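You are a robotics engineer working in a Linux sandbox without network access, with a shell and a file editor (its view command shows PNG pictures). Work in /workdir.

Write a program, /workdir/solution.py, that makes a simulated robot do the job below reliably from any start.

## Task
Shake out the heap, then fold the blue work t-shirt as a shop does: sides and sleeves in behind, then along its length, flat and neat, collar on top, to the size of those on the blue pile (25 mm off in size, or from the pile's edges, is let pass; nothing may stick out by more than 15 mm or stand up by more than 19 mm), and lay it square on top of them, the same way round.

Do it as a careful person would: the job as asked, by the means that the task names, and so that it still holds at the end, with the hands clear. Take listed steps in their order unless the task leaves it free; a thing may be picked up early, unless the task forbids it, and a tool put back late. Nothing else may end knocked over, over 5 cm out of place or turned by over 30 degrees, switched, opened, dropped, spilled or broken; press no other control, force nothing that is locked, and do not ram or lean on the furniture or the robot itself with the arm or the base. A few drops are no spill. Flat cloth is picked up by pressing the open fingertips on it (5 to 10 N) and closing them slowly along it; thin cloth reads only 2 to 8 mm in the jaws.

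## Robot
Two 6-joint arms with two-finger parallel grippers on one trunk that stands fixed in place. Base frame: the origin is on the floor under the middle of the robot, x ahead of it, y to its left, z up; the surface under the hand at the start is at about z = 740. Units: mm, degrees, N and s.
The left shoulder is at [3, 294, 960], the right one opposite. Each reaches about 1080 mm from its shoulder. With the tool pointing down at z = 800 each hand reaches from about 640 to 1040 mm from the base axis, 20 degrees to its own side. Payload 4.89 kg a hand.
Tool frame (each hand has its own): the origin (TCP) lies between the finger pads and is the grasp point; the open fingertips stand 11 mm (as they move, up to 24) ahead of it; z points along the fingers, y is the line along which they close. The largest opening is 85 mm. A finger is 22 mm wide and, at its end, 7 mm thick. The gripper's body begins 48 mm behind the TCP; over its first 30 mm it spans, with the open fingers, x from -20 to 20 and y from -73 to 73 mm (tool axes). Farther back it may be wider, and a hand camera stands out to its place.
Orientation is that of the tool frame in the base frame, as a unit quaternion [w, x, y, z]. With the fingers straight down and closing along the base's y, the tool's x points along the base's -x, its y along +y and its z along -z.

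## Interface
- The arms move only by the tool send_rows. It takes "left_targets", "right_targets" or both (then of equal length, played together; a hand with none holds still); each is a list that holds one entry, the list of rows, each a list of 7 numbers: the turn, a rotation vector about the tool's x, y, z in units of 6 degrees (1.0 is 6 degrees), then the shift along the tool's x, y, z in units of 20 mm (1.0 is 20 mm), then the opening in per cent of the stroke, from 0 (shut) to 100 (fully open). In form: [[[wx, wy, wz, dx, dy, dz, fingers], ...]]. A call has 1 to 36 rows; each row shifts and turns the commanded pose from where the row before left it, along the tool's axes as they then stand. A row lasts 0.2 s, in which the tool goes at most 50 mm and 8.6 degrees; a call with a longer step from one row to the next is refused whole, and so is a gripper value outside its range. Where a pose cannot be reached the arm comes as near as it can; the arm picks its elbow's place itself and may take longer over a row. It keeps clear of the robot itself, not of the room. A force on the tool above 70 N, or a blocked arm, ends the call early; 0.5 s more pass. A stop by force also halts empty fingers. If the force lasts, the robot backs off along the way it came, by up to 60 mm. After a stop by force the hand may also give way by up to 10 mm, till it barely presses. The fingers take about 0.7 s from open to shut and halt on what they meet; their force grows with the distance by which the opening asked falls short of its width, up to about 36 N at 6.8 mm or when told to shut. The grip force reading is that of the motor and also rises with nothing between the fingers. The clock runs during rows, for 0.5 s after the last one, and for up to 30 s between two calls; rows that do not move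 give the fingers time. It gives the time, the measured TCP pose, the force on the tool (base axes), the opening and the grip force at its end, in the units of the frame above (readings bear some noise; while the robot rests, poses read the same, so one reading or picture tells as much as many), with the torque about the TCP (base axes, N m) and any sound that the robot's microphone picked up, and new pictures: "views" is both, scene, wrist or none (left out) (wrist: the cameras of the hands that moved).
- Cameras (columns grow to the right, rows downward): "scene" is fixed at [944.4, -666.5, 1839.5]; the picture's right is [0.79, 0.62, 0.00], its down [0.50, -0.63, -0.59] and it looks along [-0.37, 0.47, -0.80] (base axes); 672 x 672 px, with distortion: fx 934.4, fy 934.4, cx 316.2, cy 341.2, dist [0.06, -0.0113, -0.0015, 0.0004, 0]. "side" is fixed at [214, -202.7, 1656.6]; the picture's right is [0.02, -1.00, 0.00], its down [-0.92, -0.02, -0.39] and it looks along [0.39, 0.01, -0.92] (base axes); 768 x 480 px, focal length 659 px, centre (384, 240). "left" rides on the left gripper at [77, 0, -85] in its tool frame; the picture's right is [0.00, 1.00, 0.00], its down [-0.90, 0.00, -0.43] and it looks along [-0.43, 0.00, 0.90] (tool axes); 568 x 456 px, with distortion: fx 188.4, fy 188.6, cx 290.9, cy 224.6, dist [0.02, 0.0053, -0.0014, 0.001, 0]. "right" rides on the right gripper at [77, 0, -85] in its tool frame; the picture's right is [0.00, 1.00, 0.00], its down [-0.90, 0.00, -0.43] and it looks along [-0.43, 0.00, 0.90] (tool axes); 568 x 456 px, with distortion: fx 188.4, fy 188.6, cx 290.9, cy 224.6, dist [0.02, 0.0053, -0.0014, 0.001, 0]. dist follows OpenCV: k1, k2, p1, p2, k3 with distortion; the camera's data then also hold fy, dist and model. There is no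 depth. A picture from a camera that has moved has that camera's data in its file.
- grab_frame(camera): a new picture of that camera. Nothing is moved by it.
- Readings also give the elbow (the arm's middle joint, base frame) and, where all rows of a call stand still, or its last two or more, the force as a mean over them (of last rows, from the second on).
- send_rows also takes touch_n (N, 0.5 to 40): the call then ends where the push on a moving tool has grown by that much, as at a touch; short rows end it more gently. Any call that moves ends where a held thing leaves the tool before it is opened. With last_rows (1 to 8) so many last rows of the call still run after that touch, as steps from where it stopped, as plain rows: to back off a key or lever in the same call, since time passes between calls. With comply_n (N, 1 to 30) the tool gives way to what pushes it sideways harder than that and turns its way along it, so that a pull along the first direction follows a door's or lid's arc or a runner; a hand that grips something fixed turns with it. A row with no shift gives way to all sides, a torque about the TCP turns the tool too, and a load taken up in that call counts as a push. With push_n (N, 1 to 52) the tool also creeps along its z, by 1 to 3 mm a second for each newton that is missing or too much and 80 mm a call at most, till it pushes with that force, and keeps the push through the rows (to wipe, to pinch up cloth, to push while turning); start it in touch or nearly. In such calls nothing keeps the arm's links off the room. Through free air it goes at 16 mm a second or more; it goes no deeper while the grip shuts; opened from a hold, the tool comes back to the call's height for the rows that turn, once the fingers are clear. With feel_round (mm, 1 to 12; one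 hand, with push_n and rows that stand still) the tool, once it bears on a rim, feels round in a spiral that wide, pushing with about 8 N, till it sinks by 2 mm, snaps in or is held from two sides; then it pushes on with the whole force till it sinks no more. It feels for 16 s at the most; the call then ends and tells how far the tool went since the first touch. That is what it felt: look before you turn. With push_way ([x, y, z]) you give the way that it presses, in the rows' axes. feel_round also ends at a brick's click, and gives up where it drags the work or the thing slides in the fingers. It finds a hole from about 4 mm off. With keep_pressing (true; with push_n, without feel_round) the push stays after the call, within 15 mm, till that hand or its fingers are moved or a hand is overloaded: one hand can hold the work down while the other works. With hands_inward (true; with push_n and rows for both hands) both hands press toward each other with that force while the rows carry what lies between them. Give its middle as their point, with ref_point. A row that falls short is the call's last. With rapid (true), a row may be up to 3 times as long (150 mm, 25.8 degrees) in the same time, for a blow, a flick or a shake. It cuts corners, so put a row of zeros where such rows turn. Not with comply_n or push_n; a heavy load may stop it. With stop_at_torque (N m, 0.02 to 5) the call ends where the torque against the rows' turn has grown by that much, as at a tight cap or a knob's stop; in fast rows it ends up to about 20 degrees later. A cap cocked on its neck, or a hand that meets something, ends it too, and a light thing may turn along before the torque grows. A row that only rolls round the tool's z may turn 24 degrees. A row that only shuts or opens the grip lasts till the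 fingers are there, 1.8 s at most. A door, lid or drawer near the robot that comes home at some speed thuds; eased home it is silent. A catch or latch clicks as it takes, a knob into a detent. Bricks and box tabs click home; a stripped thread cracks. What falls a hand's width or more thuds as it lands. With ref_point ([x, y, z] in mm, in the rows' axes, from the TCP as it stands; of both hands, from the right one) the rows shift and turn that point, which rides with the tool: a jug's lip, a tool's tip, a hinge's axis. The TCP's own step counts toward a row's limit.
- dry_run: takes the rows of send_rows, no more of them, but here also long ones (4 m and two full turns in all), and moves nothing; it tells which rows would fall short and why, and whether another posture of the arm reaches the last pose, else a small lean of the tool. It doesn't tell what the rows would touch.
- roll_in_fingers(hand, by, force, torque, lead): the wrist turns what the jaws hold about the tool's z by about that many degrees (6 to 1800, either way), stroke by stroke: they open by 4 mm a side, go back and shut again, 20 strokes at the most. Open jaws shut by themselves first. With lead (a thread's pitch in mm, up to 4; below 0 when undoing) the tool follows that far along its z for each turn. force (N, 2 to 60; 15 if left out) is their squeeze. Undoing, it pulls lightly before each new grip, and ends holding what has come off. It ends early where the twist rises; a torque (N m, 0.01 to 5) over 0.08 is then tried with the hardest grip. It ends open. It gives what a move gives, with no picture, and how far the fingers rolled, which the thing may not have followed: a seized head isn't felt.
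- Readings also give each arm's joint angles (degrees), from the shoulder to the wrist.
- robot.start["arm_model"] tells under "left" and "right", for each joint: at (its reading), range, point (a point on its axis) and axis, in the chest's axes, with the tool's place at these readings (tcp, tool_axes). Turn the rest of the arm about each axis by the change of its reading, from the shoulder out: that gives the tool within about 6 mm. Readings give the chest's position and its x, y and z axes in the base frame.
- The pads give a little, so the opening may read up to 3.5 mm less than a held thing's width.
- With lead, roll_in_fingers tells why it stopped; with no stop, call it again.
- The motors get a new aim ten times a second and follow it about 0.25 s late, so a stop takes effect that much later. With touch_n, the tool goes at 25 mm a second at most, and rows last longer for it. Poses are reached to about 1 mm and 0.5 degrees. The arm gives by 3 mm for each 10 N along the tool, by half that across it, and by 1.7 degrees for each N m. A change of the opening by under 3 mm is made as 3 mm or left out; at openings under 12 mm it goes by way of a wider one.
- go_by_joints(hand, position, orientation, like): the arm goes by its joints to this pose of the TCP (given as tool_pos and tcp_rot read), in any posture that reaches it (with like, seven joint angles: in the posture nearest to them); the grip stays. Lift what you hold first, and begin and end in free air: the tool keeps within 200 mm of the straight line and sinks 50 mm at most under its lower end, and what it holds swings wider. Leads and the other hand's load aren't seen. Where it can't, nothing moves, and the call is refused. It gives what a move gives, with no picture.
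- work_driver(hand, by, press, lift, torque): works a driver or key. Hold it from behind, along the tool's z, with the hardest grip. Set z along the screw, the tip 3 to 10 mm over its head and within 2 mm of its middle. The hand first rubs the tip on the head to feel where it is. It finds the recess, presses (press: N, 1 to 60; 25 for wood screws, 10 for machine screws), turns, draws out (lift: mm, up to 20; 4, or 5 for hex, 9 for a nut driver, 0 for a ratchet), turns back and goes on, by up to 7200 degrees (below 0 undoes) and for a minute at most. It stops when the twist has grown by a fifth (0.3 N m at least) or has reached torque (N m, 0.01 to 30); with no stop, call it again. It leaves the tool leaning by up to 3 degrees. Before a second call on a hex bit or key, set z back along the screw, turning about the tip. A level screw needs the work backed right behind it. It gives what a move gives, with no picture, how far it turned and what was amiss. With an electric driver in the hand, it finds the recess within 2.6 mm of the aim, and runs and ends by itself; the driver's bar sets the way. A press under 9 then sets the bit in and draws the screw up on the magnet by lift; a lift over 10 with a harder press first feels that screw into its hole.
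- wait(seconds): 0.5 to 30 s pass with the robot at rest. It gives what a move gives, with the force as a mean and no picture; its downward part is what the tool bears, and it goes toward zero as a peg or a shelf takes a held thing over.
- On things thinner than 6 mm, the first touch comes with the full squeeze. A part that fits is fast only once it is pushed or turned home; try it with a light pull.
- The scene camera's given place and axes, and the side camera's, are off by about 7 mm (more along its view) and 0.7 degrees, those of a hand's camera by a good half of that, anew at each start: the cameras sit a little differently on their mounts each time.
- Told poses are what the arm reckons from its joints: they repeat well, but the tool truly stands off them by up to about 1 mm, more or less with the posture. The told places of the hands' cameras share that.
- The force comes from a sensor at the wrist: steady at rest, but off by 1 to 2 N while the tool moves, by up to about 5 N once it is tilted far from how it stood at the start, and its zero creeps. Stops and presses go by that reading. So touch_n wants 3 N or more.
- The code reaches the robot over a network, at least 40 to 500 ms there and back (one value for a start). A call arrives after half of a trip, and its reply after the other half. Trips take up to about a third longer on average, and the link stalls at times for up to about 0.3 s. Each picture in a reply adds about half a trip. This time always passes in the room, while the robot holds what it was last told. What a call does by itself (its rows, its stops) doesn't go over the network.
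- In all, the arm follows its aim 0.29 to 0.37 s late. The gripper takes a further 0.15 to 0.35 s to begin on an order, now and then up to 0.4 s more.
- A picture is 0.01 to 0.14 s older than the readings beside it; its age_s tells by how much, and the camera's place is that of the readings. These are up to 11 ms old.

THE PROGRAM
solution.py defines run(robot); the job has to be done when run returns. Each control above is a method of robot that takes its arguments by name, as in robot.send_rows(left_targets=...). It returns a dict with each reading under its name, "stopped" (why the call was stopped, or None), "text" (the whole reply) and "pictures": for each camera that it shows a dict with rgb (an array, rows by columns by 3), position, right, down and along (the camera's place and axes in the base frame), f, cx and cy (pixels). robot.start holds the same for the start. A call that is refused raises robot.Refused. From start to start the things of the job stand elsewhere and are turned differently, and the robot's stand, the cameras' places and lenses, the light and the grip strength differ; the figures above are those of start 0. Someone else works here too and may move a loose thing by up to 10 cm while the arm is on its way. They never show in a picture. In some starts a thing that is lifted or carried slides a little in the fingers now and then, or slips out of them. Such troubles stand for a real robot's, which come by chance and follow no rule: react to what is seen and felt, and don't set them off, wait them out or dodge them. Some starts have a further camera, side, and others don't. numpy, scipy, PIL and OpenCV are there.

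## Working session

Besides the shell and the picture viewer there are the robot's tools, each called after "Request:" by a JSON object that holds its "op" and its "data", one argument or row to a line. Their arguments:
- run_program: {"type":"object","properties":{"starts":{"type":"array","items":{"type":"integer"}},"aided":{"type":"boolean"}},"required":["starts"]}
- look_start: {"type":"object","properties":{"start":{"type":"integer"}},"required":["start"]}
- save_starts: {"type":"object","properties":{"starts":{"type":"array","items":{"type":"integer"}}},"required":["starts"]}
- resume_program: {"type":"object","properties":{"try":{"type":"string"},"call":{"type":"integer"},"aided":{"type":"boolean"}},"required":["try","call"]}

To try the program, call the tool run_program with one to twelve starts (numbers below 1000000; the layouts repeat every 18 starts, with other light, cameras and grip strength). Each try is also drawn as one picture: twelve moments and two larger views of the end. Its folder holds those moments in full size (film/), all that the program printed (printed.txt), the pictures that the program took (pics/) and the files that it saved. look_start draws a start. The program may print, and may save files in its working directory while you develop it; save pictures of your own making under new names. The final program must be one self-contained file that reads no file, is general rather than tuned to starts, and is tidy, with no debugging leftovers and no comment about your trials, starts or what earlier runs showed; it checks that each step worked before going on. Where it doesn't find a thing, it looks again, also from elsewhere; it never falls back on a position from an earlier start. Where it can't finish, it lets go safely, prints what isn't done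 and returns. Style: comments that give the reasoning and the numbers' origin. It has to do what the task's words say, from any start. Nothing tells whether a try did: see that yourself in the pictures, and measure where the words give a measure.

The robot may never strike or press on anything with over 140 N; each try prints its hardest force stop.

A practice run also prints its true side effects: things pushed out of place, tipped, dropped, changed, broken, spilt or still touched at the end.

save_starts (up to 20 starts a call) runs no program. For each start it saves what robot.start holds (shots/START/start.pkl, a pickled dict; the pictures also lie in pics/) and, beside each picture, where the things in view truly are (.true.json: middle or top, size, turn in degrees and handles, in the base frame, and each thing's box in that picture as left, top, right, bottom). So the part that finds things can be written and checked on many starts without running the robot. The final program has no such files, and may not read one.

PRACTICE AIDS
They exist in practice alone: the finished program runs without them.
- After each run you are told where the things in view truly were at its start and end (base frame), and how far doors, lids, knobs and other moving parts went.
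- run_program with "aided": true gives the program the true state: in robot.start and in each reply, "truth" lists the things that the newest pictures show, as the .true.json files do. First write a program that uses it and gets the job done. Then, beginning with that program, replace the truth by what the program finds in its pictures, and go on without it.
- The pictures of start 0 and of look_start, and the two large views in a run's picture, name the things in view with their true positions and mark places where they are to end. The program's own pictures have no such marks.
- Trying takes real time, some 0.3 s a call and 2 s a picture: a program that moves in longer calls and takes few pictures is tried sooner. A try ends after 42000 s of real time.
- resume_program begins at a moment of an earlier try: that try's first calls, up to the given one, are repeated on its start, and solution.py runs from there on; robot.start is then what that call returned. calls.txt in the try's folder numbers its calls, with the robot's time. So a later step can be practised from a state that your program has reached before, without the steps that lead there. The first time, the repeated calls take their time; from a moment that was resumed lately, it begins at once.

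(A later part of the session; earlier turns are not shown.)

```bash
cd /workdir && ls && cat src/a_motion.py && cat dev.py && cat solution.py && cat fake.py
```

```text
__pycache__
dev.py
fake.py
geo.py
kin.py
lib.py
mont.py
pics
runs
shots
solution.py
src
start0
v
import numpy as np
import cv2
from scipy import ndimage, optimize
from scipy.spatial.transform import Rotation

V = np.array
HANDS = ("left", "right")
OTHER = {"left": "right", "right": "left"}
UP = V([0.0, 0.0, 1.0])
TOP = 740.0                      # height of the table, from the robot's description
DEPTH, WIDTH = 820.0, 1142.0     # the table, measured in rectified pictures


class Trouble(Exception):
    """A step did not work; the caller may try again."""


def unit(v):
    v = V(v, float)
    return v / max(np.linalg.norm(v), 1e-9)


def heading(v):
    return float(np.degrees(np.arctan2(v[1], v[0])))


def towards(deg):
    return V([np.cos(np.radians(deg)), np.sin(np.radians(deg))])


def wrap(deg, period=360.0):
    return (deg + period / 2) % period - period / 2


def at(xy, height):
    """A point so high over the table."""
    return V([xy[0], xy[1], TOP + height])


# ---------------------------------------------------------------- arms and room

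def posture(roll=0.0, lean=0.0, azimuth=0.0):
    """Tool axes: pointing down, rolled about the vertical, then leant toward an azimuth."""
    e = np.stack(np.broadcast_arrays(azimuth, -V(lean), V(roll) - azimuth), -1)
    return Rotation.from_euler("ZYZ", e, degrees=True).as_matrix() @ np.diag([-1.0, 1.0, -1.0])


def roll_of(axes):
    q = Rotation.from_matrix(axes @ np.diag([-1.0, 1.0, -1.0])).as_quat()
    return wrap(float(np.degrees(2 * np.arctan2(q[2], q[3]))))


def arm_shape(hand, p, axes):
    """Balls that cover the arm (n x m x 3, radii m) and its margin to the joint limits, for n tool poses.

    Link lengths come from robot.start["arm_model"]; the elbow is up, as at the start.
    """
    s = 1 if hand == "left" else -1
    base = V([60.0, 420.0 * s, 960.0])
    x, y, z = axes[:, :, 0], axes[:, :, 1], axes[:, :, 2]
    p = np.broadcast_to(p, z.shape)
    w3 = p - 242 * z
    d = w3 - base
    r = np.hypot(d[:, 0], d[:, 1])
    a = np.arctan2(d[:, 1], d[:, 0]) + s * np.arcsin(134 / np.maximum(r, 135))
    out = np.stack([np.cos(a), np.sin(a), 0 * a], 1)
    inward = s * np.stack([np.sin(a), -np.cos(a), 0 * a], 1)
    zr, zi = (z * out).sum(1), (z * inward).sum(1)
    n = np.maximum(np.hypot(zr, z[:, 2]), 1e-6)
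    link = (zr[:, None] * UP - z[:, 2:] * out) / n[:, None]
    w2 = w3 - 100 * link
    w1 = w2 - 127 * inward
    er, eu = ((w1 - base) * out).sum(1), w1[:, 2] - base[2]
    reach = np.hypot(er, eu)
    q3 = np.arccos(np.clip((reach ** 2 - 425 ** 2 - 392 ** 2) / (2 * 425 * 392), -1, 1))
    q2 = np.arctan2(er, eu) - np.arctan2(392 * np.sin(q3), 425 + 392 * np.cos(q3))
    q4 = np.degrees(q2 + q3 + np.arctan2(link[:, 2], (link * out).sum(1)))
    q5 = np.degrees(np.arctan2(n, zi))
    q6 = np.degrees(np.arctan2((np.cross(link, x) * z).sum(1), -(link * x).sum(1)))
    elbow = base + 425 * (np.sin(q2)[:, None] * out + np.cos(q2)[:, None] * UP) + 7 * inward
    parts = [(base + 138 * inward, elbow + 131 * inward, 62, 5), (elbow, elbow, 64, 1), (elbow, w1, 46, 7),
             (w1 - 18 * inward, w2, 50, 3), (w2 - 15 * link, w3, 48, 3), (w3 - 15 * z, p - 105 * z, 46, 4),
             (p - 55 * z - 45 * y, p - 55 * z + 45 * y, 27, 3), (p + 77 * x - 90 * z,) * 2 + (26, 1),
             (p + 8 * z,) * 2 + (16, 1)]
    balls = np.stack([u + (w - u) * t for u, w, _, k in parts for t in np.linspace(0, 1, k)], 1)
    radii = V([float(rad) for _, _, rad, k in parts for _ in range(k)])
    # A degree from a limit counts as 3 mm; the wrist also stays 20 degrees off its straight (singular) pose.
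    margin = np.min([2 * (815 - reach), r - 190, 3 * (163 - np.degrees(q3)), 3 * (q5 - 20), 3 * (162 - q5),
                     3 * (170 - abs(q6)), 3 * (q4 + 20), 3 * (250 - q4)], 0)
    return balls, radii, margin


# Keep-out boxes from the table's near left corner (x ahead, y left, z from the floor), triangulated with
# the hand cameras: back wall, right wall, the rack on the left, the wall shelf and its two brackets.
ROOM = V([[[DEPTH, -3000, 0], [3000, 3000, 3000]], [[-3000, -3000, 0], [3000, -WIDTH, 3000]],
          [[360, 8, 0], [900, 900, 1780]], [[588, -1050, 1455], [900, -95, 2300]],
          [[680, -241, 1320], [900, -211, 1460]], [[680, -935, 1320], [900, -905, 1460]]], float)


def room_gap(balls, radii, corner):
    q = balls - V([corner[0], corner[1], 0.0])
    gap = np.min([np.linalg.norm(np.maximum(np.maximum(lo - q, q - hi), 0), axis=2) for lo, hi in ROOM], 0)
    # All but the fingertips stay off the table; its height is known well, so 20 mm of the margin are waived.
    over = balls[:, :-1, 2] - radii[:-1] - TOP + 20
    return np.minimum((gap - radii).min(1), over.min(1))


def arms_gap(a, b, radii):
    """Least distance between each of the shapes a and the one shape b."""
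    d2 = (a * a).sum(2)[:, :, None] + (b * b).sum(1) - 2 * a @ b.T
    return (np.sqrt(np.maximum(d2, 0)) - radii[:, None] - radii).min((1, 2))


def crowding(gap):
    """Cost of a clearance: none from 45 mm on, steep below 15 mm."""
    return (np.maximum(45 - gap, 0) / 15) ** 2 + 3 * np.maximum(15 - gap, 0)


LEANS = V([(0, 0)] + [(t, a) for t in range(12, 97, 12) for a in range(-180, 180, 45 if t < 20 else 20)], float)


def finger_reach(opening):
    """How far the fingertips stand ahead of the TCP: 11 mm open, 24 mm shut, on the arc of their linkage."""
    return float(np.interp(opening, [0, 25, 40, 60, 75, 85], [24, 24, 22.8, 19, 14.5, 11]))


class Arms:
    """Moves both hands along straight legs and leans the tools so that the arms clear the room."""

    def __init__(self, robot):
        self.robot, self.last = robot, robot.start
        self.opening = {h: 0.0 if self.width(h) < 12 else min(self.width(h), 85.0) for h in HANDS}
        self.corner = None

    def pos(self, hand):
        return V(self.last[hand + "_tool_pos"], float)

    def axes(self, hand):
        return Rotation.from_quat(np.roll(self.last[hand + "_tcp_rot"], -1)).as_matrix()

    def force(self, hand):
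        return V(self.last[hand + "_force"], float)

    def width(self, hand):
        return self.last[hand + "_gripper_width"]

    def cost(self, hand, p, axes, other=None):
        balls, radii, margin = arm_shape(hand, p, axes)
        total = crowding(room_gap(balls, radii, self.corner)) + crowding(margin)
        return total if other is None else total + crowding(arms_gap(balls, other, radii))

    def shape(self, hand, p=None, axes=None):
        p, axes = self.pos(hand) if p is None else p, self.axes(hand) if axes is None else axes
        return arm_shape(hand, p, axes[None])[0][0]

    def _knots(self, legs):
        """Cuts the legs into pieces of at most 170 mm, at whose ends the lean can be chosen."""
        now = {h: dict(p=self.pos(h), roll=roll_of(self.axes(h)), axes=self.axes(h), open=self.opening[h])
               for h in HANDS}
        knots = [dict(now)]
        for leg in legs:
            end = {}
            for h in HANDS:
                way = leg.get(h, {})
                axes = way.get("axes", None if "p" in way or "roll" in way else "keep")
                roll = roll_of(axes) if isinstance(axes, np.ndarray) else way.get("roll", now[h]["roll"])
                end[h] = dict(p=V(way.get("p", now[h]["p"]), float), roll=roll, axes=axes,
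                              open=way.get("open", now[h]["open"]))
            n = int(max(np.linalg.norm(end[h]["p"] - now[h]["p"]) for h in HANDS) // 170) + 1
            for i in range(1, n + 1):
                knot = dict(step=leg.get("step", 49.0), rows=leg.get("rows", 1) / n)
                for h in HANDS:
                    a, b = now[h], end[h]
                    free = i < n and not isinstance(b["axes"], str)
                    knot[h] = dict(b, p=a["p"] + (b["p"] - a["p"]) * i / n, axes=None if free else b["axes"],
                                   roll=a["roll"] + (b["roll"] - a["roll"]) * i / n)
                knots.append(knot)
            now = end
        return knots

    def _lean(self, hand, knots, others):
        """The cheapest chain of tool axes over the knots: clear, upright and without quick turns."""
        options, total, back = [knots[0][hand]["axes"][None]], np.zeros(1), []
        for before, knot, other in zip(knots, knots[1:], others[1:]):
            way = knot[hand]
            if isinstance(way["axes"], str):
                axes, came = options[-1], np.arange(len(total))
            else:
                axes = posture(way["roll"], *LEANS.T) if way["axes"] is None else way["axes"][None]
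                trace = options[-1].reshape(-1, 9) @ axes.reshape(-1, 9).T
                turn = np.degrees(np.arccos(np.clip((trace - 1) / 2, -1, 1)))
                room = 14 + np.linalg.norm(way["p"] - before[hand]["p"]) / 8
                paths = total[:, None] + (turn / room) ** 2
                came = paths.argmin(0)
                total = paths.min(0) + 1.5 * (1 + axes[:, 2, 2])
            total = total + self.cost(hand, way["p"], axes, other)
            options.append(axes)
            back.append(came)
        i, chain = int(total.argmin()), []
        for axes, came in zip(options[:0:-1], back[::-1]):
            chain.append(axes[i])
            i = came[i]
        return [options[0][0]] + chain[::-1]

    def plan(self, legs, turn=8.3):
        """Poses and openings of each row, and the least clearance to the room, the limits and the other arm."""
        knots = self._knots(legs)
        moving = [h for h in HANDS if any(h in leg for leg in legs)]
        chain = {h: [self.axes(h)] * len(knots) for h in HANDS}
        for n, h in enumerate(moving + moving[:len(moving) - 1]):
            o = OTHER[h]
            known = n > 0 or o not in moving
            chain[h] = self._lean(h, knots, [self.shape(o, k[o]["p"], a) if known else None
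                                             for k, a in zip(knots, chain[o])])
        track = {h: [] for h in HANDS}
        for i in range(1, len(knots)):
            a, b = knots[i - 1], knots[i]
            spin = {h: Rotation.from_matrix(chain[h][i - 1].T @ chain[h][i]).as_rotvec() for h in HANDS}
            n = int(np.ceil(max([b["rows"]] + [np.linalg.norm(b[h]["p"] - a[h]["p"]) / b["step"] for h in HANDS]
                                + [np.degrees(np.linalg.norm(spin[h])) / turn for h in HANDS])))
            for h in HANDS:
                track[h] += [(a[h]["p"] + (b[h]["p"] - a[h]["p"]) * k / n,
                              chain[h][i - 1] @ Rotation.from_rotvec(spin[h] * k / n).as_matrix(), b[h]["open"])
                             for k in range(1, n + 1)]
        shapes = {h: arm_shape(h, V([t[0] for t in track[h]]), V([t[1] for t in track[h]])) for h in HANDS}
        radii = shapes["left"][1]
        gaps = dict(room=min(room_gap(shapes[h][0], radii, self.corner).min() for h in moving),
                    limits=min(shapes[h][2].min() for h in moving),
                    arms=min(arms_gap(a[None], b, radii)[0] for a, b in zip(shapes["left"][0], shapes["right"][0])))
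        return {h: track[h] for h in moving}, gaps

    def move(self, *legs, look=False, **options):
        """Each leg gives for a hand p, roll or axes, and open (mm); and step (mm a row) or rows."""
        track, gaps = self.plan(legs, 16.0 if options.get("rapid") else 8.3)
        if gaps["room"] < 3:
            raise Trouble("no way that is clear of the furniture")
        count = len(next(iter(track.values())))
        for first in range(0, count, 36):
            call = dict(options)
            for h, poses in track.items():
                p, axes, rows = self.pos(h), self.axes(h), []
                if first:
                    p, axes = track[h][first - 1][:2]
                for q, turned, opening in poses[first:first + 36]:
                    spin = Rotation.from_matrix(axes.T @ turned).as_rotvec(degrees=True)
                    rows.append([float(v) for v in (*spin / 6, *axes.T @ (q - p) / 20, opening / 0.85)])
                    p, axes, self.opening[h] = q, turned, opening
                call[h + "_targets"] = [rows]
            if look and first + 36 >= count:
                call["views"] = "wrist"
            self.last = self.robot.send_rows(**call)
            if self.last["stopped"]:
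                break
        return self.last
import time,sys,os
sys.path.insert(0,'/workdir')
exec(open('/workdir/src/a_motion.py').read())
np.set_printoptions(precision=1,suppress=True,linewidth=170)
TABLES={0:(272,343),1:(378,543),2:(180,552),3:(315,500),4:(272,447),5:(275,352),6:(375,543),7:(270,352),8:(325,545),11:(232,405)}
class Dev(Arms):
    def __init__(s,robot):
        super().__init__(robot); s.truth=robot.start.get('truth'); s.fake=type(robot).__name__=='F'
    def shirt(s): return [o for o in s.truth if o['name']=='blue work t-shirt'][0]
    def note(s,r):
        if r.get('truth') and any(o['name']=='blue work t-shirt' for o in r['truth']):
            s.truth=r['truth']; t=s.shirt(); print('   truth',np.array(t['own_corners']).astype(int).tolist(),'neck',t['neck'],'open',t['lies_open'],'top',t['top_z'])
    def frame(s,c):
        if s.fake: return
        r=s.robot.grab_frame(camera=c); s.note(r); return r['pictures'][c]
    def plan(s,legs,turn=8.3):
        t=time.process_time(); tr,g=super().plan(legs,turn); s.tr=tr
        print('-- rows',len(next(iter(tr.values()))),{k:round(float(v)) for k,v in g.items()},'cpu',round(time.process_time()-t,2),'maxlean',{h:round(float(np.degrees(np.arccos(min(-x[1][2,2] for x in v))))) for h,v in tr.items()})
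        return tr,g
    def move(s,*legs,**kw):
        t=time.time()
        if s.fake:
            tr,g=s.plan(legs,16 if kw.get('rapid') else 8.3)
            for h,v in tr.items():
                s.last[h+'_tool_pos']=v[-1][0]; s.last[h+'_tcp_rot']=np.roll(Rotation.from_matrix(v[-1][1]).as_quat(),1); s.opening[h]=v[-1][2]
            return s.last
        r=super().move(*legs,**kw)
        print('   real',round(time.time()-t,1),'clock',r['clock'],r['stopped'] or '',[l for l in r['text'].split('\n') if ('reach' in l or 'leant' in l or 'sound' in l or 'left the' in l)] or '')
        for h,v in s.tr.items(): print('  ',h,'is',s.pos(h),'err',s.pos(h)-v[-1][0],'F',r[h+'_force'],'w',r[h+'_gripper_width'],r[h+'_grasp_force'])
        s.note(r); return r
def grip_axes(A,h,g,close,other=None):
    """close: azimuth of the closing line"""
    c=[(wrap(close+(90 if h=='left' else -90)+k*180),l) for k in (0,1) for l in (0,-12,12,-24,24,-36,36)]
    ax=V([posture(r,l,r) for r,l in c])
    cost=A.cost(h,at(g,25),ax,other)+V([(l/15)**2+(r/90)**2 for r,l in c])+np.repeat([0,4],7)
    i=int(cost.argmin()); return ax[i],c[i][1]
def pinch(A,gs,op=38,z0=0,press=0.,pre=(),look=False):
    ax={h:grip_axes(A,h,g,c) for h,(g,c) in gs.items()}
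    def way(o,dz):
        out={}
        for h,(g,c) in gs.items():
            R,l=ax[h]; tip=at(g,z0+dz+9*abs(np.sin(np.radians(l))))
            out[h]=dict(p=tip-R[:,2]*finger_reach(o),axes=R,open=o)
        return out
    A.move(*pre,way(op,70),way(op,12),dict(way(op,0.5-press),rows=2),look=look)
    A.move(*[way(o,0.5-press+0.4*k) for k,o in enumerate(np.linspace(op,0,5)[1:])],way(0,2.2-press),look=look)
def arc(A,h,g,to,roll,n=5,k=0.85,end=8):
    g=V(g[:2]); to=V(to[:2]); r=np.linalg.norm(to-g)/2; legs=[]
    for t in np.linspace(0,np.pi,n+1)[1:]:
        legs.append({h:dict(p=at((g+to)/2-(to-g)/2*np.cos(t),24+end+k*r*np.sin(t)),roll=roll),'step':40})
    return legs

def grip2(A,h,g,out,turns=(0,-22,22,-45,45),other=None,z=0):
    c=[(wrap(out+t+90+k*180),l,t) for t in turns for k in (0,1) for l in (0,-12,12,-24,24,-36,36)]
    ax=V([posture(r,l,r) for r,l,t in c])
    cost=A.cost(h,at(g,25+z),ax,other)+V([1.5*(l/12)**2+(r/120)**2+(t/45)**2 for r,l,t in c])
    i=int(cost.argmin()); print('   grip',h,V(g),'roll,lean,turn',V(c[i]),'cost',round(cost[i],1)); return ax[i],c[i][1]
def pinch2(A,gs,op=44,z0=0,pre=(),look=False,turns=(0,-22,22,-45,45),push=7):
    ax={h:grip2(A,h,g,c,turns) for h,(g,c) in gs.items()}
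    def way(o,dz):
        out={}
        for h,(g,c) in gs.items():
            R,l=ax[h]; tip=at(g,z0+dz+9*abs(np.sin(np.radians(l))))
            out[h]=dict(p=tip-R[:,2]*finger_reach(o),axes=R,open=o)
        return out
    A.move(*pre,way(op,70),way(op,14),dict(way(op,4),rows=1),look=look)
    if A.fake: return
    t=time.time()
    rows=[[0,0,0,dx/20,0,0,o/0.85] for o,dx in ((op,0),(op*.75,1),(op*.5,-1),(op*.25,1),(0,-1),(0,0))]
    A.last=r=A.robot.send_rows(push_n=push,**{h+'_targets':[rows] for h in gs},**(dict(views='wrist') if look else {}))
    for h in gs: A.opening[h]=0.
    print('   close real',round(time.time()-t,1),'clock',r['clock'],r['stopped'],[(h,A.pos(h),r[h+'_force'],r[h+'_gripper_width'],r[h+'_grasp_force']) for h in gs]); A.note(r)
    for k in range(2):
        if max(r[h+'_gripper_width'] for h in gs)<8 or min(r[h+'_grasp_force'] for h in gs)>18: break
        A.last=r=A.robot.send_rows(**{h+'_targets':[[rows[-1]]*3] for h in gs})
        print('   more clock',r['clock'],[(h,r[h+'_force'],r[h+'_gripper_width'],r[h+'_grasp_force']) for h in gs])
    if min(r[h+'_gripper_width'] for h in gs)<0.8: raise Trouble('empty')
def go(A,*legs,**kw):
    r=A.move(*legs,**kw)
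    if r.get('stopped'): raise Trouble(r['stopped'])
import sys; sys.path.insert(0,'/workdir')
from dev import *
def run(robot):
    A=Dev(robot); print('start',time.strftime('%T')); fake=A.fake
    A.corner=X0,YL=(322,500)
    if fake:
        A.move(dict(left=dict(p=V([800,300,900.])),right=dict(p=V([800,-100,900.]))),dict(left=dict(p=V([998,350,770.])),right=dict(p=V([1001,-99,772.]))))
    a=V([1.,0]); u=V([0,1.])
    def pair(m,z,w,ang=90,roll=None,**k):
        d=towards(ang)*w; r={} if roll is None else dict(roll=roll)
        return dict(left=dict(p=at(m+d,z),**r),right=dict(p=at(m-d,z),**r),**k)
    def both(**k): return dict(left=k,right=k)
    def lookpose(x,yl,yr,z): return dict(left=dict(p=at((x,yl),z),axes=posture()),right=dict(p=at((x,yr),z),axes=posture()))
    go(A,dict(both(open=50),rows=4),pair(V([990,125]),110,225),lookpose(680,300,-100,550),look=True)
    t=A.shirt(); C=V(t['own_corners'])[:,:2]; N=V(t['neck'][:2])
    if fake: C=V([[1016,-97],[1010,378.]]); N=V([377,137.])
    hem=C[1]+(C[0]-C[1])*(97/475)-a*17; sh=N+u*140+a*48
    pinch2(A,dict(left=(hem,90),right=(sh,100)),op=44,z0=-1,turns=(0,),look=True)
    w=np.linalg.norm(hem-sh)/2+1; m=(hem+sh)/2
    rl,rr=roll_of(A.axes('left')),roll_of(A.axes('right')); print(rl,rr,w)
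    xn=X0+60; yc=YL-30-w
    def P(m,z,ang,**k):
        l=pair(m,z,w,ang,**k); l['left']['roll']=rl+ang; l['right']['roll']=rr+ang; return l
    go(A,P(m,60,0,step=20),P(m-u*60-a*30,180,8,step=30),P(V([660,170]),330,30,step=30),P(V([560,yc]),480,60,step=30),P(V([xn+71,yc]),570,90,step=25),dict(left={},rows=6),look=True); A.frame('side'); A.frame('scene')
    go(A,P(V([xn+71,yc]),24+490,90,step=20),P(V([xn+296,yc]),24+265,90,step=25),look=True); A.frame('scene')
    go(A,P(V([xn+45,yc]),24+25,90,step=25),P(V([xn+20,yc]),24+6,90,step=15),look=True); A.frame('side')
    go(A,dict(both(open=45),rows=4),P(V([xn,yc]),60,90,step=20),P(V([xn,yc]),140,90),lookpose(600,300,-50,450),look=True); A.frame('side'); A.frame('scene')
    print('end',time.strftime('%T'))
import sys,pickle,json,importlib
sys.path.insert(0,'/workdir')
class F: fake=1
for i in map(int,sys.argv[1:]):
    f=F(); f.start=pickle.load(open(f'/workdir/shots/{i}/start.pkl','rb')); f.start['truth']=json.load(open(f'/workdir/shots/{i}/pics/000_side.true.json'))['things']
    print('=====',i)
    import solution; solution.run(f)
```

```bash
cd /workdir && cat geo.py mont.py v/o.py && ls runs runs/010_start3 runs/010_start3/pics && cat runs/010_start3/calls.txt | cut -c1-200
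```

```text
import numpy as np,cv2,pickle,json
def project(p,P):
    P=np.asarray(P,float)-np.asarray(p['position'])
    z=P@np.asarray(p['along']); zz=np.maximum(z,1e-3)
    x=P@np.asarray(p['right'])/zz; y=P@np.asarray(p['down'])/zz
    d=p.get('dist')
    r2=x*x+y*y
    if d is not None:
        k1,k2,p1,p2,k3=d; r2c=np.minimum(r2,6)
        s=1+k1*r2c+k2*r2c**2+k3*r2c**3
        x,y=x*s+2*p1*x*y+p2*(r2c+2*x*x),y*s+p1*(r2c+2*y*y)+2*p2*x*y
    u=p['f']*x+p['cx']; v=p.get('fy',p['f'])*y+p['cy']
    bad=(z<=1)|(r2>6)
    return np.where(bad,-1e4,u),np.where(bad,-1e4,v)
def ortho(p,z=740,x0=0,x1=1300,y0=-900,y1=800,s=2):
    xs=np.arange(x1,x0,-s); ys=np.arange(y1,y0,-s)
    X,Y=np.meshgrid(xs,ys,indexing='ij')
    u,v=project(p,np.stack([X,Y,np.full_like(X,z)],-1))
    return cv2.remap(p['rgb'],u.astype('f4'),v.astype('f4'),cv2.INTER_LINEAR)
def grid(im,x0=0,x1=1300,y0=-900,y1=800,s=2,step=100):
    im=np.ascontiguousarray(im)
    for x in range(int(np.ceil(x0/step))*step,x1+1,step):
        r=int((x1-x)/s); cv2.putText(im,str(x),(0,r),0,0.4,(255,255,0),1)
        for y in range(int(np.ceil(y0/step))*step,y1+1,step):
            cv2.circle(im,(int((y1-y)/s),r),1,(255,255,0),-1)
    for y in range(int(np.ceil(y0/step))*step,y1+1,step):
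        cv2.putText(im,str(y),(int((y1-y)/s)-10,10),0,0.35,(255,255,0),1)
    return im
def load(f):
    p=json.load(open(f[:-4]+'.json')); p['rgb']=cv2.imread(f)[...,::-1].copy(); return p
def ray(p,u,v):
    K=np.array([[p['f'],0,p['cx']],[0,p.get('fy',p['f']),p['cy']],[0,0,1.]])
    x,y=cv2.undistortPoints(np.array([[[u,v]]],float),K,np.array(p.get('dist',[0]*5),float))[0,0]
    d=np.array(p['along'])+x*np.array(p['right'])+y*np.array(p['down']); return np.array(p['position']),d/np.linalg.norm(d)
def tri(obs):
    A=np.zeros((3,3));b=np.zeros(3)
    for p,u,v in obs:
        o,d=ray(p,u,v); M=np.eye(3)-np.outer(d,d); A+=M;b+=M@o
    return np.linalg.solve(A,b)
import sys,cv2,numpy as np
def mont(imgs,cols,w,labels=None,h=None):
    out=[]
    if h is None: h=max(int(i.shape[0]*w/i.shape[1]) for i in imgs)
    for k,i in enumerate(imgs):
        s=min(w/i.shape[1],h/i.shape[0])
        r=cv2.resize(i,(int(i.shape[1]*s),int(i.shape[0]*s)),interpolation=cv2.INTER_AREA)
        c=np.zeros((h,w,3),np.uint8); c[:r.shape[0],:r.shape[1]]=r
        if labels: cv2.putText(c,str(labels[k]),(4,16),0,0.5,(0,255,255),1)
        out.append(c)
    while len(out)%cols: out.append(np.zeros_like(out[0]))
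    return np.vstack([np.hstack(out[i:i+cols]) for i in range(0,len(out),cols)])
if __name__=='__main__':
    o,cols,w=sys.argv[1],int(sys.argv[2]),int(sys.argv[3])
    fs=sys.argv[4:]
    cv2.imwrite(o,mont([cv2.imread(f) for f in fs],cols,w,['/'.join(f.split('/')[-3:])[-32:] for f in fs]))
import sys; sys.path.insert(0,'/workdir')
from geo import *; from mont import mont
out=sys.argv[1]; x0,x1,y0,y1=map(int,sys.argv[2].split(',')); s=float(sys.argv[3]); cols=int(sys.argv[4]); fs=sys.argv[5:]
ims=[grid(ortho(load(f),float(__import__("os").environ.get("Z",744)),x0,x1,y0,y1,s),x0,x1,y0,y1,s)[...,::-1] for f in fs]
cv2.imwrite(out,mont(ims,cols,ims[0].shape[1],[f[-18:] for f in fs]))
runs:
002_start4
003_start4
004_start4
005_start2
005_start3
005_start4
006_start3
006_start4
007_start3
007_start4
008_start3
008_start4
009_start3
010_start3
011_start3
012_start3
013_start3

runs/010_start3:
calls.txt
film
film.png
pics
printed.txt
solution.py

runs/010_start3/pics:
031_side.json
031_side.png
032_left.json
032_left.png
032_right.json
032_right.png
033_left.json
033_left.png
033_right.json
033_right.png
038_left.json
038_left.png
038_right.json
038_right.png
040_side.json
040_side.png
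041_scene.json
041_scene.png
042_left.json
042_left.png
042_right.json
042_right.png
044_side.json
044_side.png
045_scene.json
045_scene.png
047_left.json
047_left.png
047_right.json
047_right.png
049_side.json
049_side.png
050_scene.json
050_scene.png
054_right.json
054_right.png
059_left.json
059_left.png
061_side.json
061_side.png
062_scene.json
062_scene.png
063_left.json
063_left.png
063_right.json
063_right.png
064_left.json
064_left.png
064_right.json
064_right.png
1 3.9 s send_rows
2 7.1 s send_rows
3 15.0 s send_rows
4 16.4 s send_rows
5 19.2 s send_rows
6 26.6 s send_rows
7 31.6 s send_rows
8 32.8 s send_rows
9 32.9 s grab_frame
10 41.7 s send_rows
11 42.7 s send_rows
12 42.9 s grab_frame
13 46.2 s send_rows
14 48.8 s send_rows
15 53.4 s send_rows
16 55.5 s send_rows
17 55.7 s grab_frame
18 62.0 s send_rows
19 62.1 s grab_frame
20 66.7 s send_rows
21 66.8 s grab_frame
22 70.5 s send_rows
23 78.4 s send_rows
24 79.7 s send_rows
25 81.0 s send_rows
26 82.2 s send_rows
27 87.5 s send_rows
28 87.7 s grab_frame
29 87.8 s grab_frame
30 93.6 s send_rows
31 93.7 s grab_frame
32 93.8 s grab_frame
33 96.5 s send_rows
34 103.0 s send_rows
35 103.2 s grab_frame
36 103.3 s grab_frame
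37 107.0 s send_rows
38 110.0 s send_rows
39 118.2 s send_rows
40 121.8 s send_rows
41 125.3 s send_rows
42 133.4 s send_rows
43 133.5 s grab_frame
44 133.6 s grab_frame
45 137.3 s send_rows
46 139.7 s send_rows
```

View /workdir/runs/010_start3/pics/044_side.png

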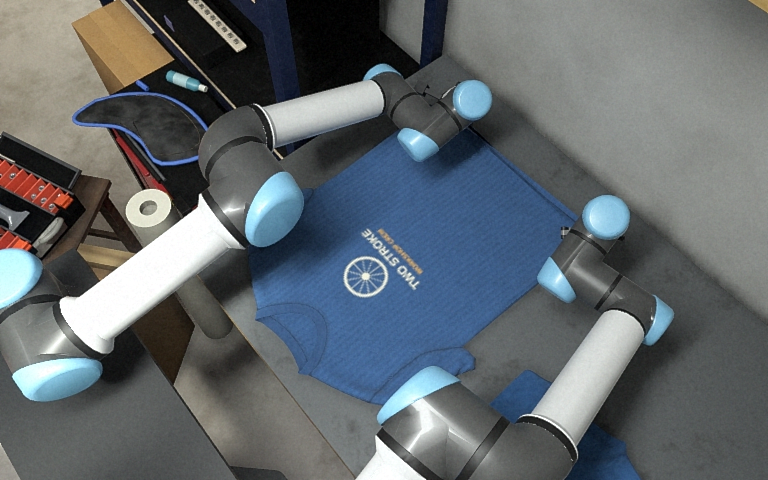

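View /workdir/start0/pics/000_scene.png

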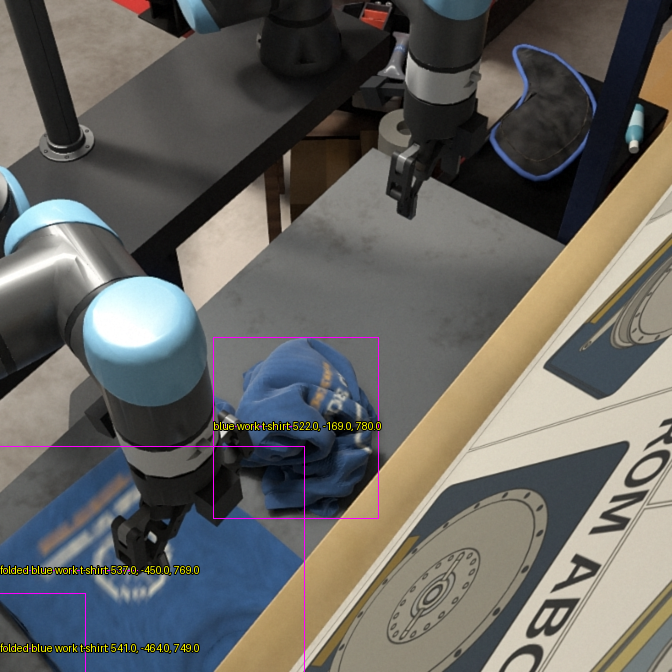

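```bash
cd /workdir && cat runs/010_start3/solution.py; cat runs/008_start3/solution.py; cat shots/3/pics/000_side.true.json; cat runs/010_start3/printed.txt | head -60
```

```text
import sys; sys.path.insert(0,'/workdir')
from dev import *
def run(robot):
    A=Dev(robot); print('start',time.strftime('%T')); fake=A.fake
    A.corner=X0,YL=(322,500)
    T=lambda x,y,z: V([X0+x,YL-y,740.+z])
    P=lambda *a,**k: dict(p=T(*a),**k)
    pinch2(A,dict(left=(V([848,356]),45),right=(V([872,-78]),-45)),op=46,look=True)
    rl,rr=roll_of(A.axes('left')),roll_of(A.axes('right'))
    c=375; w=224
    go(A,dict(left=P(520,150,120),right=P(540,590,120)),dict(left=P(100,c-w,700),right=P(100,c+w,700)),dict(left=P(-40,c-w,700),right=P(-40,c+w,700)),dict(left={},rows=3),look=True); A.frame('side'); A.frame('scene')
    go(A,dict(left=P(60,c-w,640),right=P(60,c+w,640)),dict(left=P(640,c-w,70),right=P(640,c+w,70)),dict(left=P(680,c-w,30),right=P(680,c+w,30)),look=True); A.frame('side'); A.frame('scene')
    legs=[]
    for t in np.linspace(0,np.pi,6)[1:]:
        u=138+(w-138)*np.cos(t)*(1 if t<2 else .85); x=680-20*t/np.pi; z=32+70*np.sin(t)
        legs.append(dict(left=P(x,c-u,z),right=P(x,c+u,z),step=30))
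    go(A,*legs)
    go(A,dict(left=dict(open=40),right=dict(open=40),rows=3),dict(left=P(640,c-80,120),right=P(640,c+80,120)),dict(left=P(300,200,550,axes=posture()),right=P(300,650,550,axes=posture())),look=True); A.frame('side'); A.frame('scene')
    t=A.shirt(); C=V(t['own_corners'])[:,:2]; N=V(t['neck'][:2])
    if fake: C=V([T(690,660,0),T(690,180,0),T(150,25,0),T(150,725,0)])[:,:2]; N=T(20,375,0)[:2]
    a=V([1.,0]); u=V([0,1.])
    uv=lambda p: V([(p-N)@u,(p-N)@a]); print([uv(k) for k in C])
    for h,s in (('right',-1),('left',1)):
        i=2 if uv(C[2])[0]*s>0 else 3
        inward=unit(N+a*200+u*s*200-C[i])
        g=C[i]+inward*22; to=N+u*s*(280-340)+a*140
        pinch2(A,{h:(g,heading(-inward))},op=40)
        r=roll_of(A.axes(h))
        go(A,*arc(A,h,g,to,r),{h:dict(open=40),'rows':3},{h:dict(p=at(to,100))},{h:P(300,420-s*220,550,axes=posture(),open=40)},look=True)
    A.frame('side'); A.frame('scene')
    if not fake: N=V(A.shirt()['neck'][:2])
    pinch2(A,dict(left=(N+u*115+a*35,180),right=(N-u*115+a*35,180)),op=46,z0=6,turns=(0,),look=True)
    pc=V([555.,-354]); 
    def pair(m,z,**k): return dict(left=dict(p=at(m+u*115,z)),right=dict(p=at(m-u*115,z)),**k)
    go(A,pair(N+a*40,60),pair(N+a*560,620,step=40),pair(N+a*500,720,step=30),dict(left={},rows=3),look=True); A.frame('side'); A.frame('scene')
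    near=pc-a*186
    go(A,pair(near+a*295,730,step=30),dict(left={},rows=4),pair(near+a*295,40+24+640,step=25),pair(near,40+24+345,step=35),pair(near+a*335,40+24+25,step=35),look=True)
    go(A,dict(left=dict(open=40),right=dict(open=40),rows=3),pair(near+a*335,170),dict(left=P(300,450,550,axes=posture()),right=P(300,900,550,axes=posture())),look=True); A.frame('side'); A.frame('scene')
    print('end',time.strftime('%T'))
import sys; sys.path.insert(0,'/workdir')
from dev import *
def run(robot):
    A=Dev(robot); print('start',time.strftime('%T')); fake=A.fake
    t=A.shirt(); c=V(t['centre']); tip=V(t['own_corners'][2])
    A.corner=X0,YL=TABLES[{540:4,557:3,492:2,704:1,522:0,612:7}[int(c[0])]]
    T=lambda x,y,z: V([X0+x,YL-y,740.+z])
    P=lambda *a,**k: dict(p=T(*a),**k)
    d=unit((c-tip)[:2]); g=tip[:2]+d*18
    pinch(A,dict(left=(g,heading(d))),pre=[dict(right=P(330,900,400,open=38))])
    A.move(dict(left=dict(p=at(g,150))),dict(left=P(400,540,790,roll=0)),dict(left={},rows=2),
         dict(left=P(360,480,690)),dict(left=P(150,60,330),right=P(330,520,300,axes=posture())),look=True)
    t=A.shirt(); tip=V(t['own_corners'][0]) if not fake else T(400,500,0); d=unit((A.pos('left')-tip)[:2]); g=tip[:2]+d*18
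    pinch(A,dict(right=(g,heading(d))),look=True)
    A.move(dict(right=dict(p=at(g,100))),dict(left=P(330,130,560,roll=0),right=P(330,820,560,roll=0)))
    A.move(dict(left=P(330,100,560),right=P(330,850,560),rows=6),touch_n=3,look=True); A.frame('side')
    w=A.pos('left')[1]-A.pos('right')[1]-10
    A.move(dict(left=P(560,100,500),right=P(560,100+w,500)),dict(left=P(320,30,280),right=P(320,30+w,280)),dict(left=P(70,0,70),right=P(70,w,70)),
         dict(right=dict(open=50),rows=3),dict(right=P(330,520,450,axes=posture(),open=38)),look=True); A.frame('side')
    t=A.shirt(); tip=V(t['own_corners'][3]) if not fake else T(500,450,0); d=unit((V(t['centre'])-tip)[:2]); g=tip[:2]+d*18
    pinch(A,dict(right=(g,heading(d))),look=True)
    A.move(dict(right=dict(p=at(g,100))),dict(left=P(330,130,640,roll=0),right=P(330,770,640,roll=0)))
    A.move(dict(left=P(330,80,640),right=P(330,820,640),rows=6),touch_n=3,look=True); A.frame('side')
    w=A.pos('left')[1]-A.pos('right')[1]-6
    A.move(dict(left=P(640,60,580),right=P(640,60+w,580)),dict(left=P(360,40,300),right=P(360,40+w,300)),dict(left=P(120,20,70,axes=posture()),right=P(120,20+w,70,axes=posture())),dict(left=P(80,20,30,axes=posture()),right=P(80,20+w,70,axes=posture())),look=True); A.frame('side')
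    A.move(dict(left=dict(open=50),right=dict(open=50),rows=3),dict(left=P(250,150,500,axes=posture()),right=P(250,650,500,axes=posture())),look=True); A.frame('side')
    print('end',time.strftime('%T'))
{"time_s": 0.0, "things": [{"name": "blue work t-shirt", "centre": [557.0, 41.0, 780.0], "corners": [[633.0, -64.0, 755.0], [617.0, 131.0, 741.0], [455.0, 131.0, 754.0], [444.0, -55.0, 750.0]], "top_z": 877.0, "own_corners": [[440.0, 61.0, 742.0], [570.0, 59.0, 742.0], [445.0, -54.0, 741.0], [490.0, 117.0, 741.0]], "lies_open": 0.13, "neck": [687.0, 3.0, 745.0], "box": [317, 263, 449, 394]}, {"name": "folded blue work t-shirt", "centre": [555.0, -354.0, 769.0], "size": [286.0, 372.0, 20.0], "yaw": -89.0, "tilt": 0, "foot_top_z": [760.0, 779.0], "box": [412, 378, 610, 480]}, {"name": "folded blue work t-shirt", "centre": [561.0, -361.0, 749.0], "size": [286.0, 372.0, 20.0], "yaw": -92.0, "tilt": 0, "foot_top_z": [736.0, 762.0]}]}start 20:48:52
   grip left [848 356] roll,lean,turn [-67. -24. -22.] cost 6.6
   grip right [872 -78] roll,lean,turn [45.  0.  0.] cost 0.1
-- rows 15 {'room': 39, 'limits': 72, 'arms': 236} cpu 0.04 maxlean {'left': 24, 'right': 0}
   real 7.0 clock 70.5  
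   left is [852.8 347.1 768.6] err [ 1.4 -0.8  1.2] F [0.1, -1.3, 1.6] w 46.4 0.0
   right is [871.8 -78.7 765.5] err [-0.2 -0.7 -0.2] F [0.2, -0.2, 0.7] w 45.6 0.1
   truth [[891, -96, 741], [866, 379, 742], [405, 467, 753], [399, -216, 757]] neck [510.0, 121.0, 746.0] open 0.74 top 775.0
   close real 74.4 clock 78.4 None [('left', array([852.1, 347.5, 768.6]), [-0.6, -1.5, 7.2], 3.5, 37.1), ('right', array([871.7, -78. , 767.2]), [0.8, 1.4, 6.7], 3.5, 4.3)]
   truth [[875, -80, 741], [851, 372, 742], [404, 463, 753], [404, -214, 755]] neck [518.0, 118.0, 746.0] open 0.75 top 774.0
   more clock 79.7 [('left', [-0.8, -1.2, 7.2], 3.5, 36.5), ('right', [0.8, 1.4, 6.8], 3.5, 3.8)]
   more clock 81.0 [('left', [-0.6, -1.4, 7.2], 3.5, 36.9), ('right', [0.7, 1.1, 6.5], 3.5, 3.9)]
   more clock 82.2 [('left', [-0.5, -1.1, 7.2], 3.5, 37.1), ('right', [0.8, 1.3, 6.7], 3.5, 3.5)]
-- rows 23 {'room': 29, 'limits': 58, 'arms': 247} cpu 0.08 maxlean {'left': 24, 'right': 12}
   real 59.3 clock 87.5  
   left is [ 281.8  351.6 1436.5] err [-0.2  2.6 -3.5] F [0.0, -2.0, 0.4] w 3.5 36.8
   right is [ 283.4  -95.6 1437.3] err [ 1.4  3.4 -2.7] F [-0.5, 1.2, -0.7] w 2.4 37.3
   truth [[292, -93, 1410], [281, 369, 1405], [299, 372, 884], [296, -84, 886]] neck [285.0, 131.0, 773.0] open 0.1 top 1440.0
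   truth [[292, -93, 1410], [281, 369, 1405], [318, 376, 885], [317, -95, 888]] neck [302.0, 133.0, 773.0] open 0.09 top 1440.0
   truth [[292, -93, 1410], [281, 369, 1405], [326, 379, 886], [330, -106, 889]] neck [311.0, 133.0, 774.0] open 0.09 top 1440.0
-- rows 25 {'room': 33, 'limits': 40, 'arms': 254} cpu 0.09 maxlean {'left': 36, 'right': 24}
   real 67.3 clock 93.6  
   left is [998.5 350.3 768.1] err [-3.5  1.3 -1.9] F [-2.0, -2.8, 4.6] w 3.2 36.2
   right is [1001.6  -99.2  772. ] err [-0.4 -0.2  2. ] F [-0.8, 3.3, 1.3] w 2.4 37.1
   truth [[1016, -97, 748], [1010, 378, 748], [561, 383, 745], [573, -105, 741]] neck [377.0, 137.0, 742.0] open 0.89 top 784.0
   truth [[1016, -97, 748], [1009, 378, 748], [561, 383, 745], [573, -105, 741]] neck [377.0, 137.0, 742.0] open 0.89 top 784.0
   truth [[1016, -97, 748], [1010, 378, 748], [561, 383, 745], [573, -105, 741]] neck [377.0, 137.0, 742.0] open 0.89 top 784.0
-- rows 10 {'room': 29, 'limits': 49, 'arms': 40} cpu 0.04 maxlean {'left': 29, 'right': 48}
   real 30.6 clock 96.5  
   left is [982.3 192.1 773.5] err [0.3 2.2 1.5] F [0.9, 2.3, 5.3] w 3.2 36.3
   right is [983.1  60.1 772.6] err [ 1.1 -0.   0.6] F [-1.4, 0.6, 0.9] w 1.9 36.7
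   truth [[1004, 73, 754], [995, 213, 748], [573, 383, 744], [586, -101, 741]] neck [379.0, 137.0, 742.0] open 0.71 top 781.0
-- rows 17 {'room': 30, 'limits': 48, 'arms': 42} cpu 0.07 maxlean {'left': 25, 'right': 48}
   real 41.5 clock 103.0  
   left is [ 627.3  303.5 1288. ] err [ 5.3  3.5 -2. ] F [0.5, 0.2, 0.2] w 40.3 0.2
   right is [ 622.5 -148.7 1288.8] err [ 0.5  1.3 -1.2] F [0.1, -0.1, 0.0] w 40.0 0.2
   truth [[1007, 68, 758], [1002, 203, 767], [573, 383, 744], [585, -101, 741]] neck [379.0, 137.0, 742.0] open 0.71 top 789.0
   truth [[1007, 68, 758], [1002, 203, 767], [573, 383, 744], [585, -101, 741]] neck [379.0, 137.0, 742.0] open 0.71 top 789.0
   truth [[1007, 68, 758], [1002, 203, 767], [573, 383, 744], [585, -101, 741]] neck [379.0, 137.0, 742.0] open 0.71 top 789.0
[array([-69., 628.]), array([ 66., 623.]), array([246., 194.]), array([-238.,  206.])]
   grip right [581.6 -79.3] roll,lean,turn [9. 0. 0.] cost 0.0
-- rows 15 {'room': 75, 'limits': 154, 'arms': 301} cpu 0.02 maxlean {'right': 0}
   real 7.5 clock 107.0  
   right is [583.2 -79.9 768.3] err [ 1.6 -0.6  1.5] F [-0.2, -0.2, 4.2] w 40.0 0.3
   truth [[1007, 68, 758], [1002, 203, 767], [573, 383, 744], [587, -101, 740]] neck [379.0, 137.0, 742.0] open 0.71 top 789.0
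   close real 36.7 clock 110.0 None [('right', array([584.2, -80.1, 769.8]), [0.8, 0.2, 7.8], 4.8, 36.5)]
   truth [[1007, 68, 758], [1002, 203, 767], [573, 383, 744], [586, -86, 740]] neck [382.0, 135.0, 742.0] open 0.71 top 789.0
-- rows 30 {'room': 80, 'limits': 93, 'arms': 140} cpu 0.05 maxlean {'right': 0}
   real 68.9 clock 118.2  
   right is [ 623.8 -139.8 1287.3] err [ 1.8  0.2 -2.7] F [0.1, -0.8, -0.1] w 39.7 0.0
   truth [[919, 39, 756], [979, 160, 768], [572, 383, 744], [523, 156, 752]] neck [383.0, 126.0, 742.0] open 0.5 top 789.0
   grip left [575.8 361.2] roll,lean,turn [7.4 0.  0. ] cost 0.0
-- rows 15 {'room': 75, 'limits': 127, 'arms': 306} cpu 0.01 maxlean {'left': 1}
   real 8.6 clock 121.8  
   left is [577.9 360.2 768.4] err [ 2.1 -1.   1.6] F [-1.1, -1.0, 6.1] w 40.3 0.7
   truth [[919, 39, 756], [979, 160, 768], [572, 383, 740], [523, 156, 752]] neck [383.0, 126.0, 742.0] open 0.5 top 789.0
   close real 43.4 clock 125.3 None [('left', array([578. , 359.8, 770.5]), [-0.4, 0.9, 6.0], 5.1, 36.7)]
   truth [[919, 39, 756], [979, 160, 768], [576, 368, 740], [524, 158, 752]] neck [385.0, 128.0, 742.0] open 0.5 top 789.0
-- rows 30 {'room': 80, 'limits': 130, 'arms': 201} cpu 0.04 maxlean {'left': 0}
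   real 65.1 clock 133.4  
```

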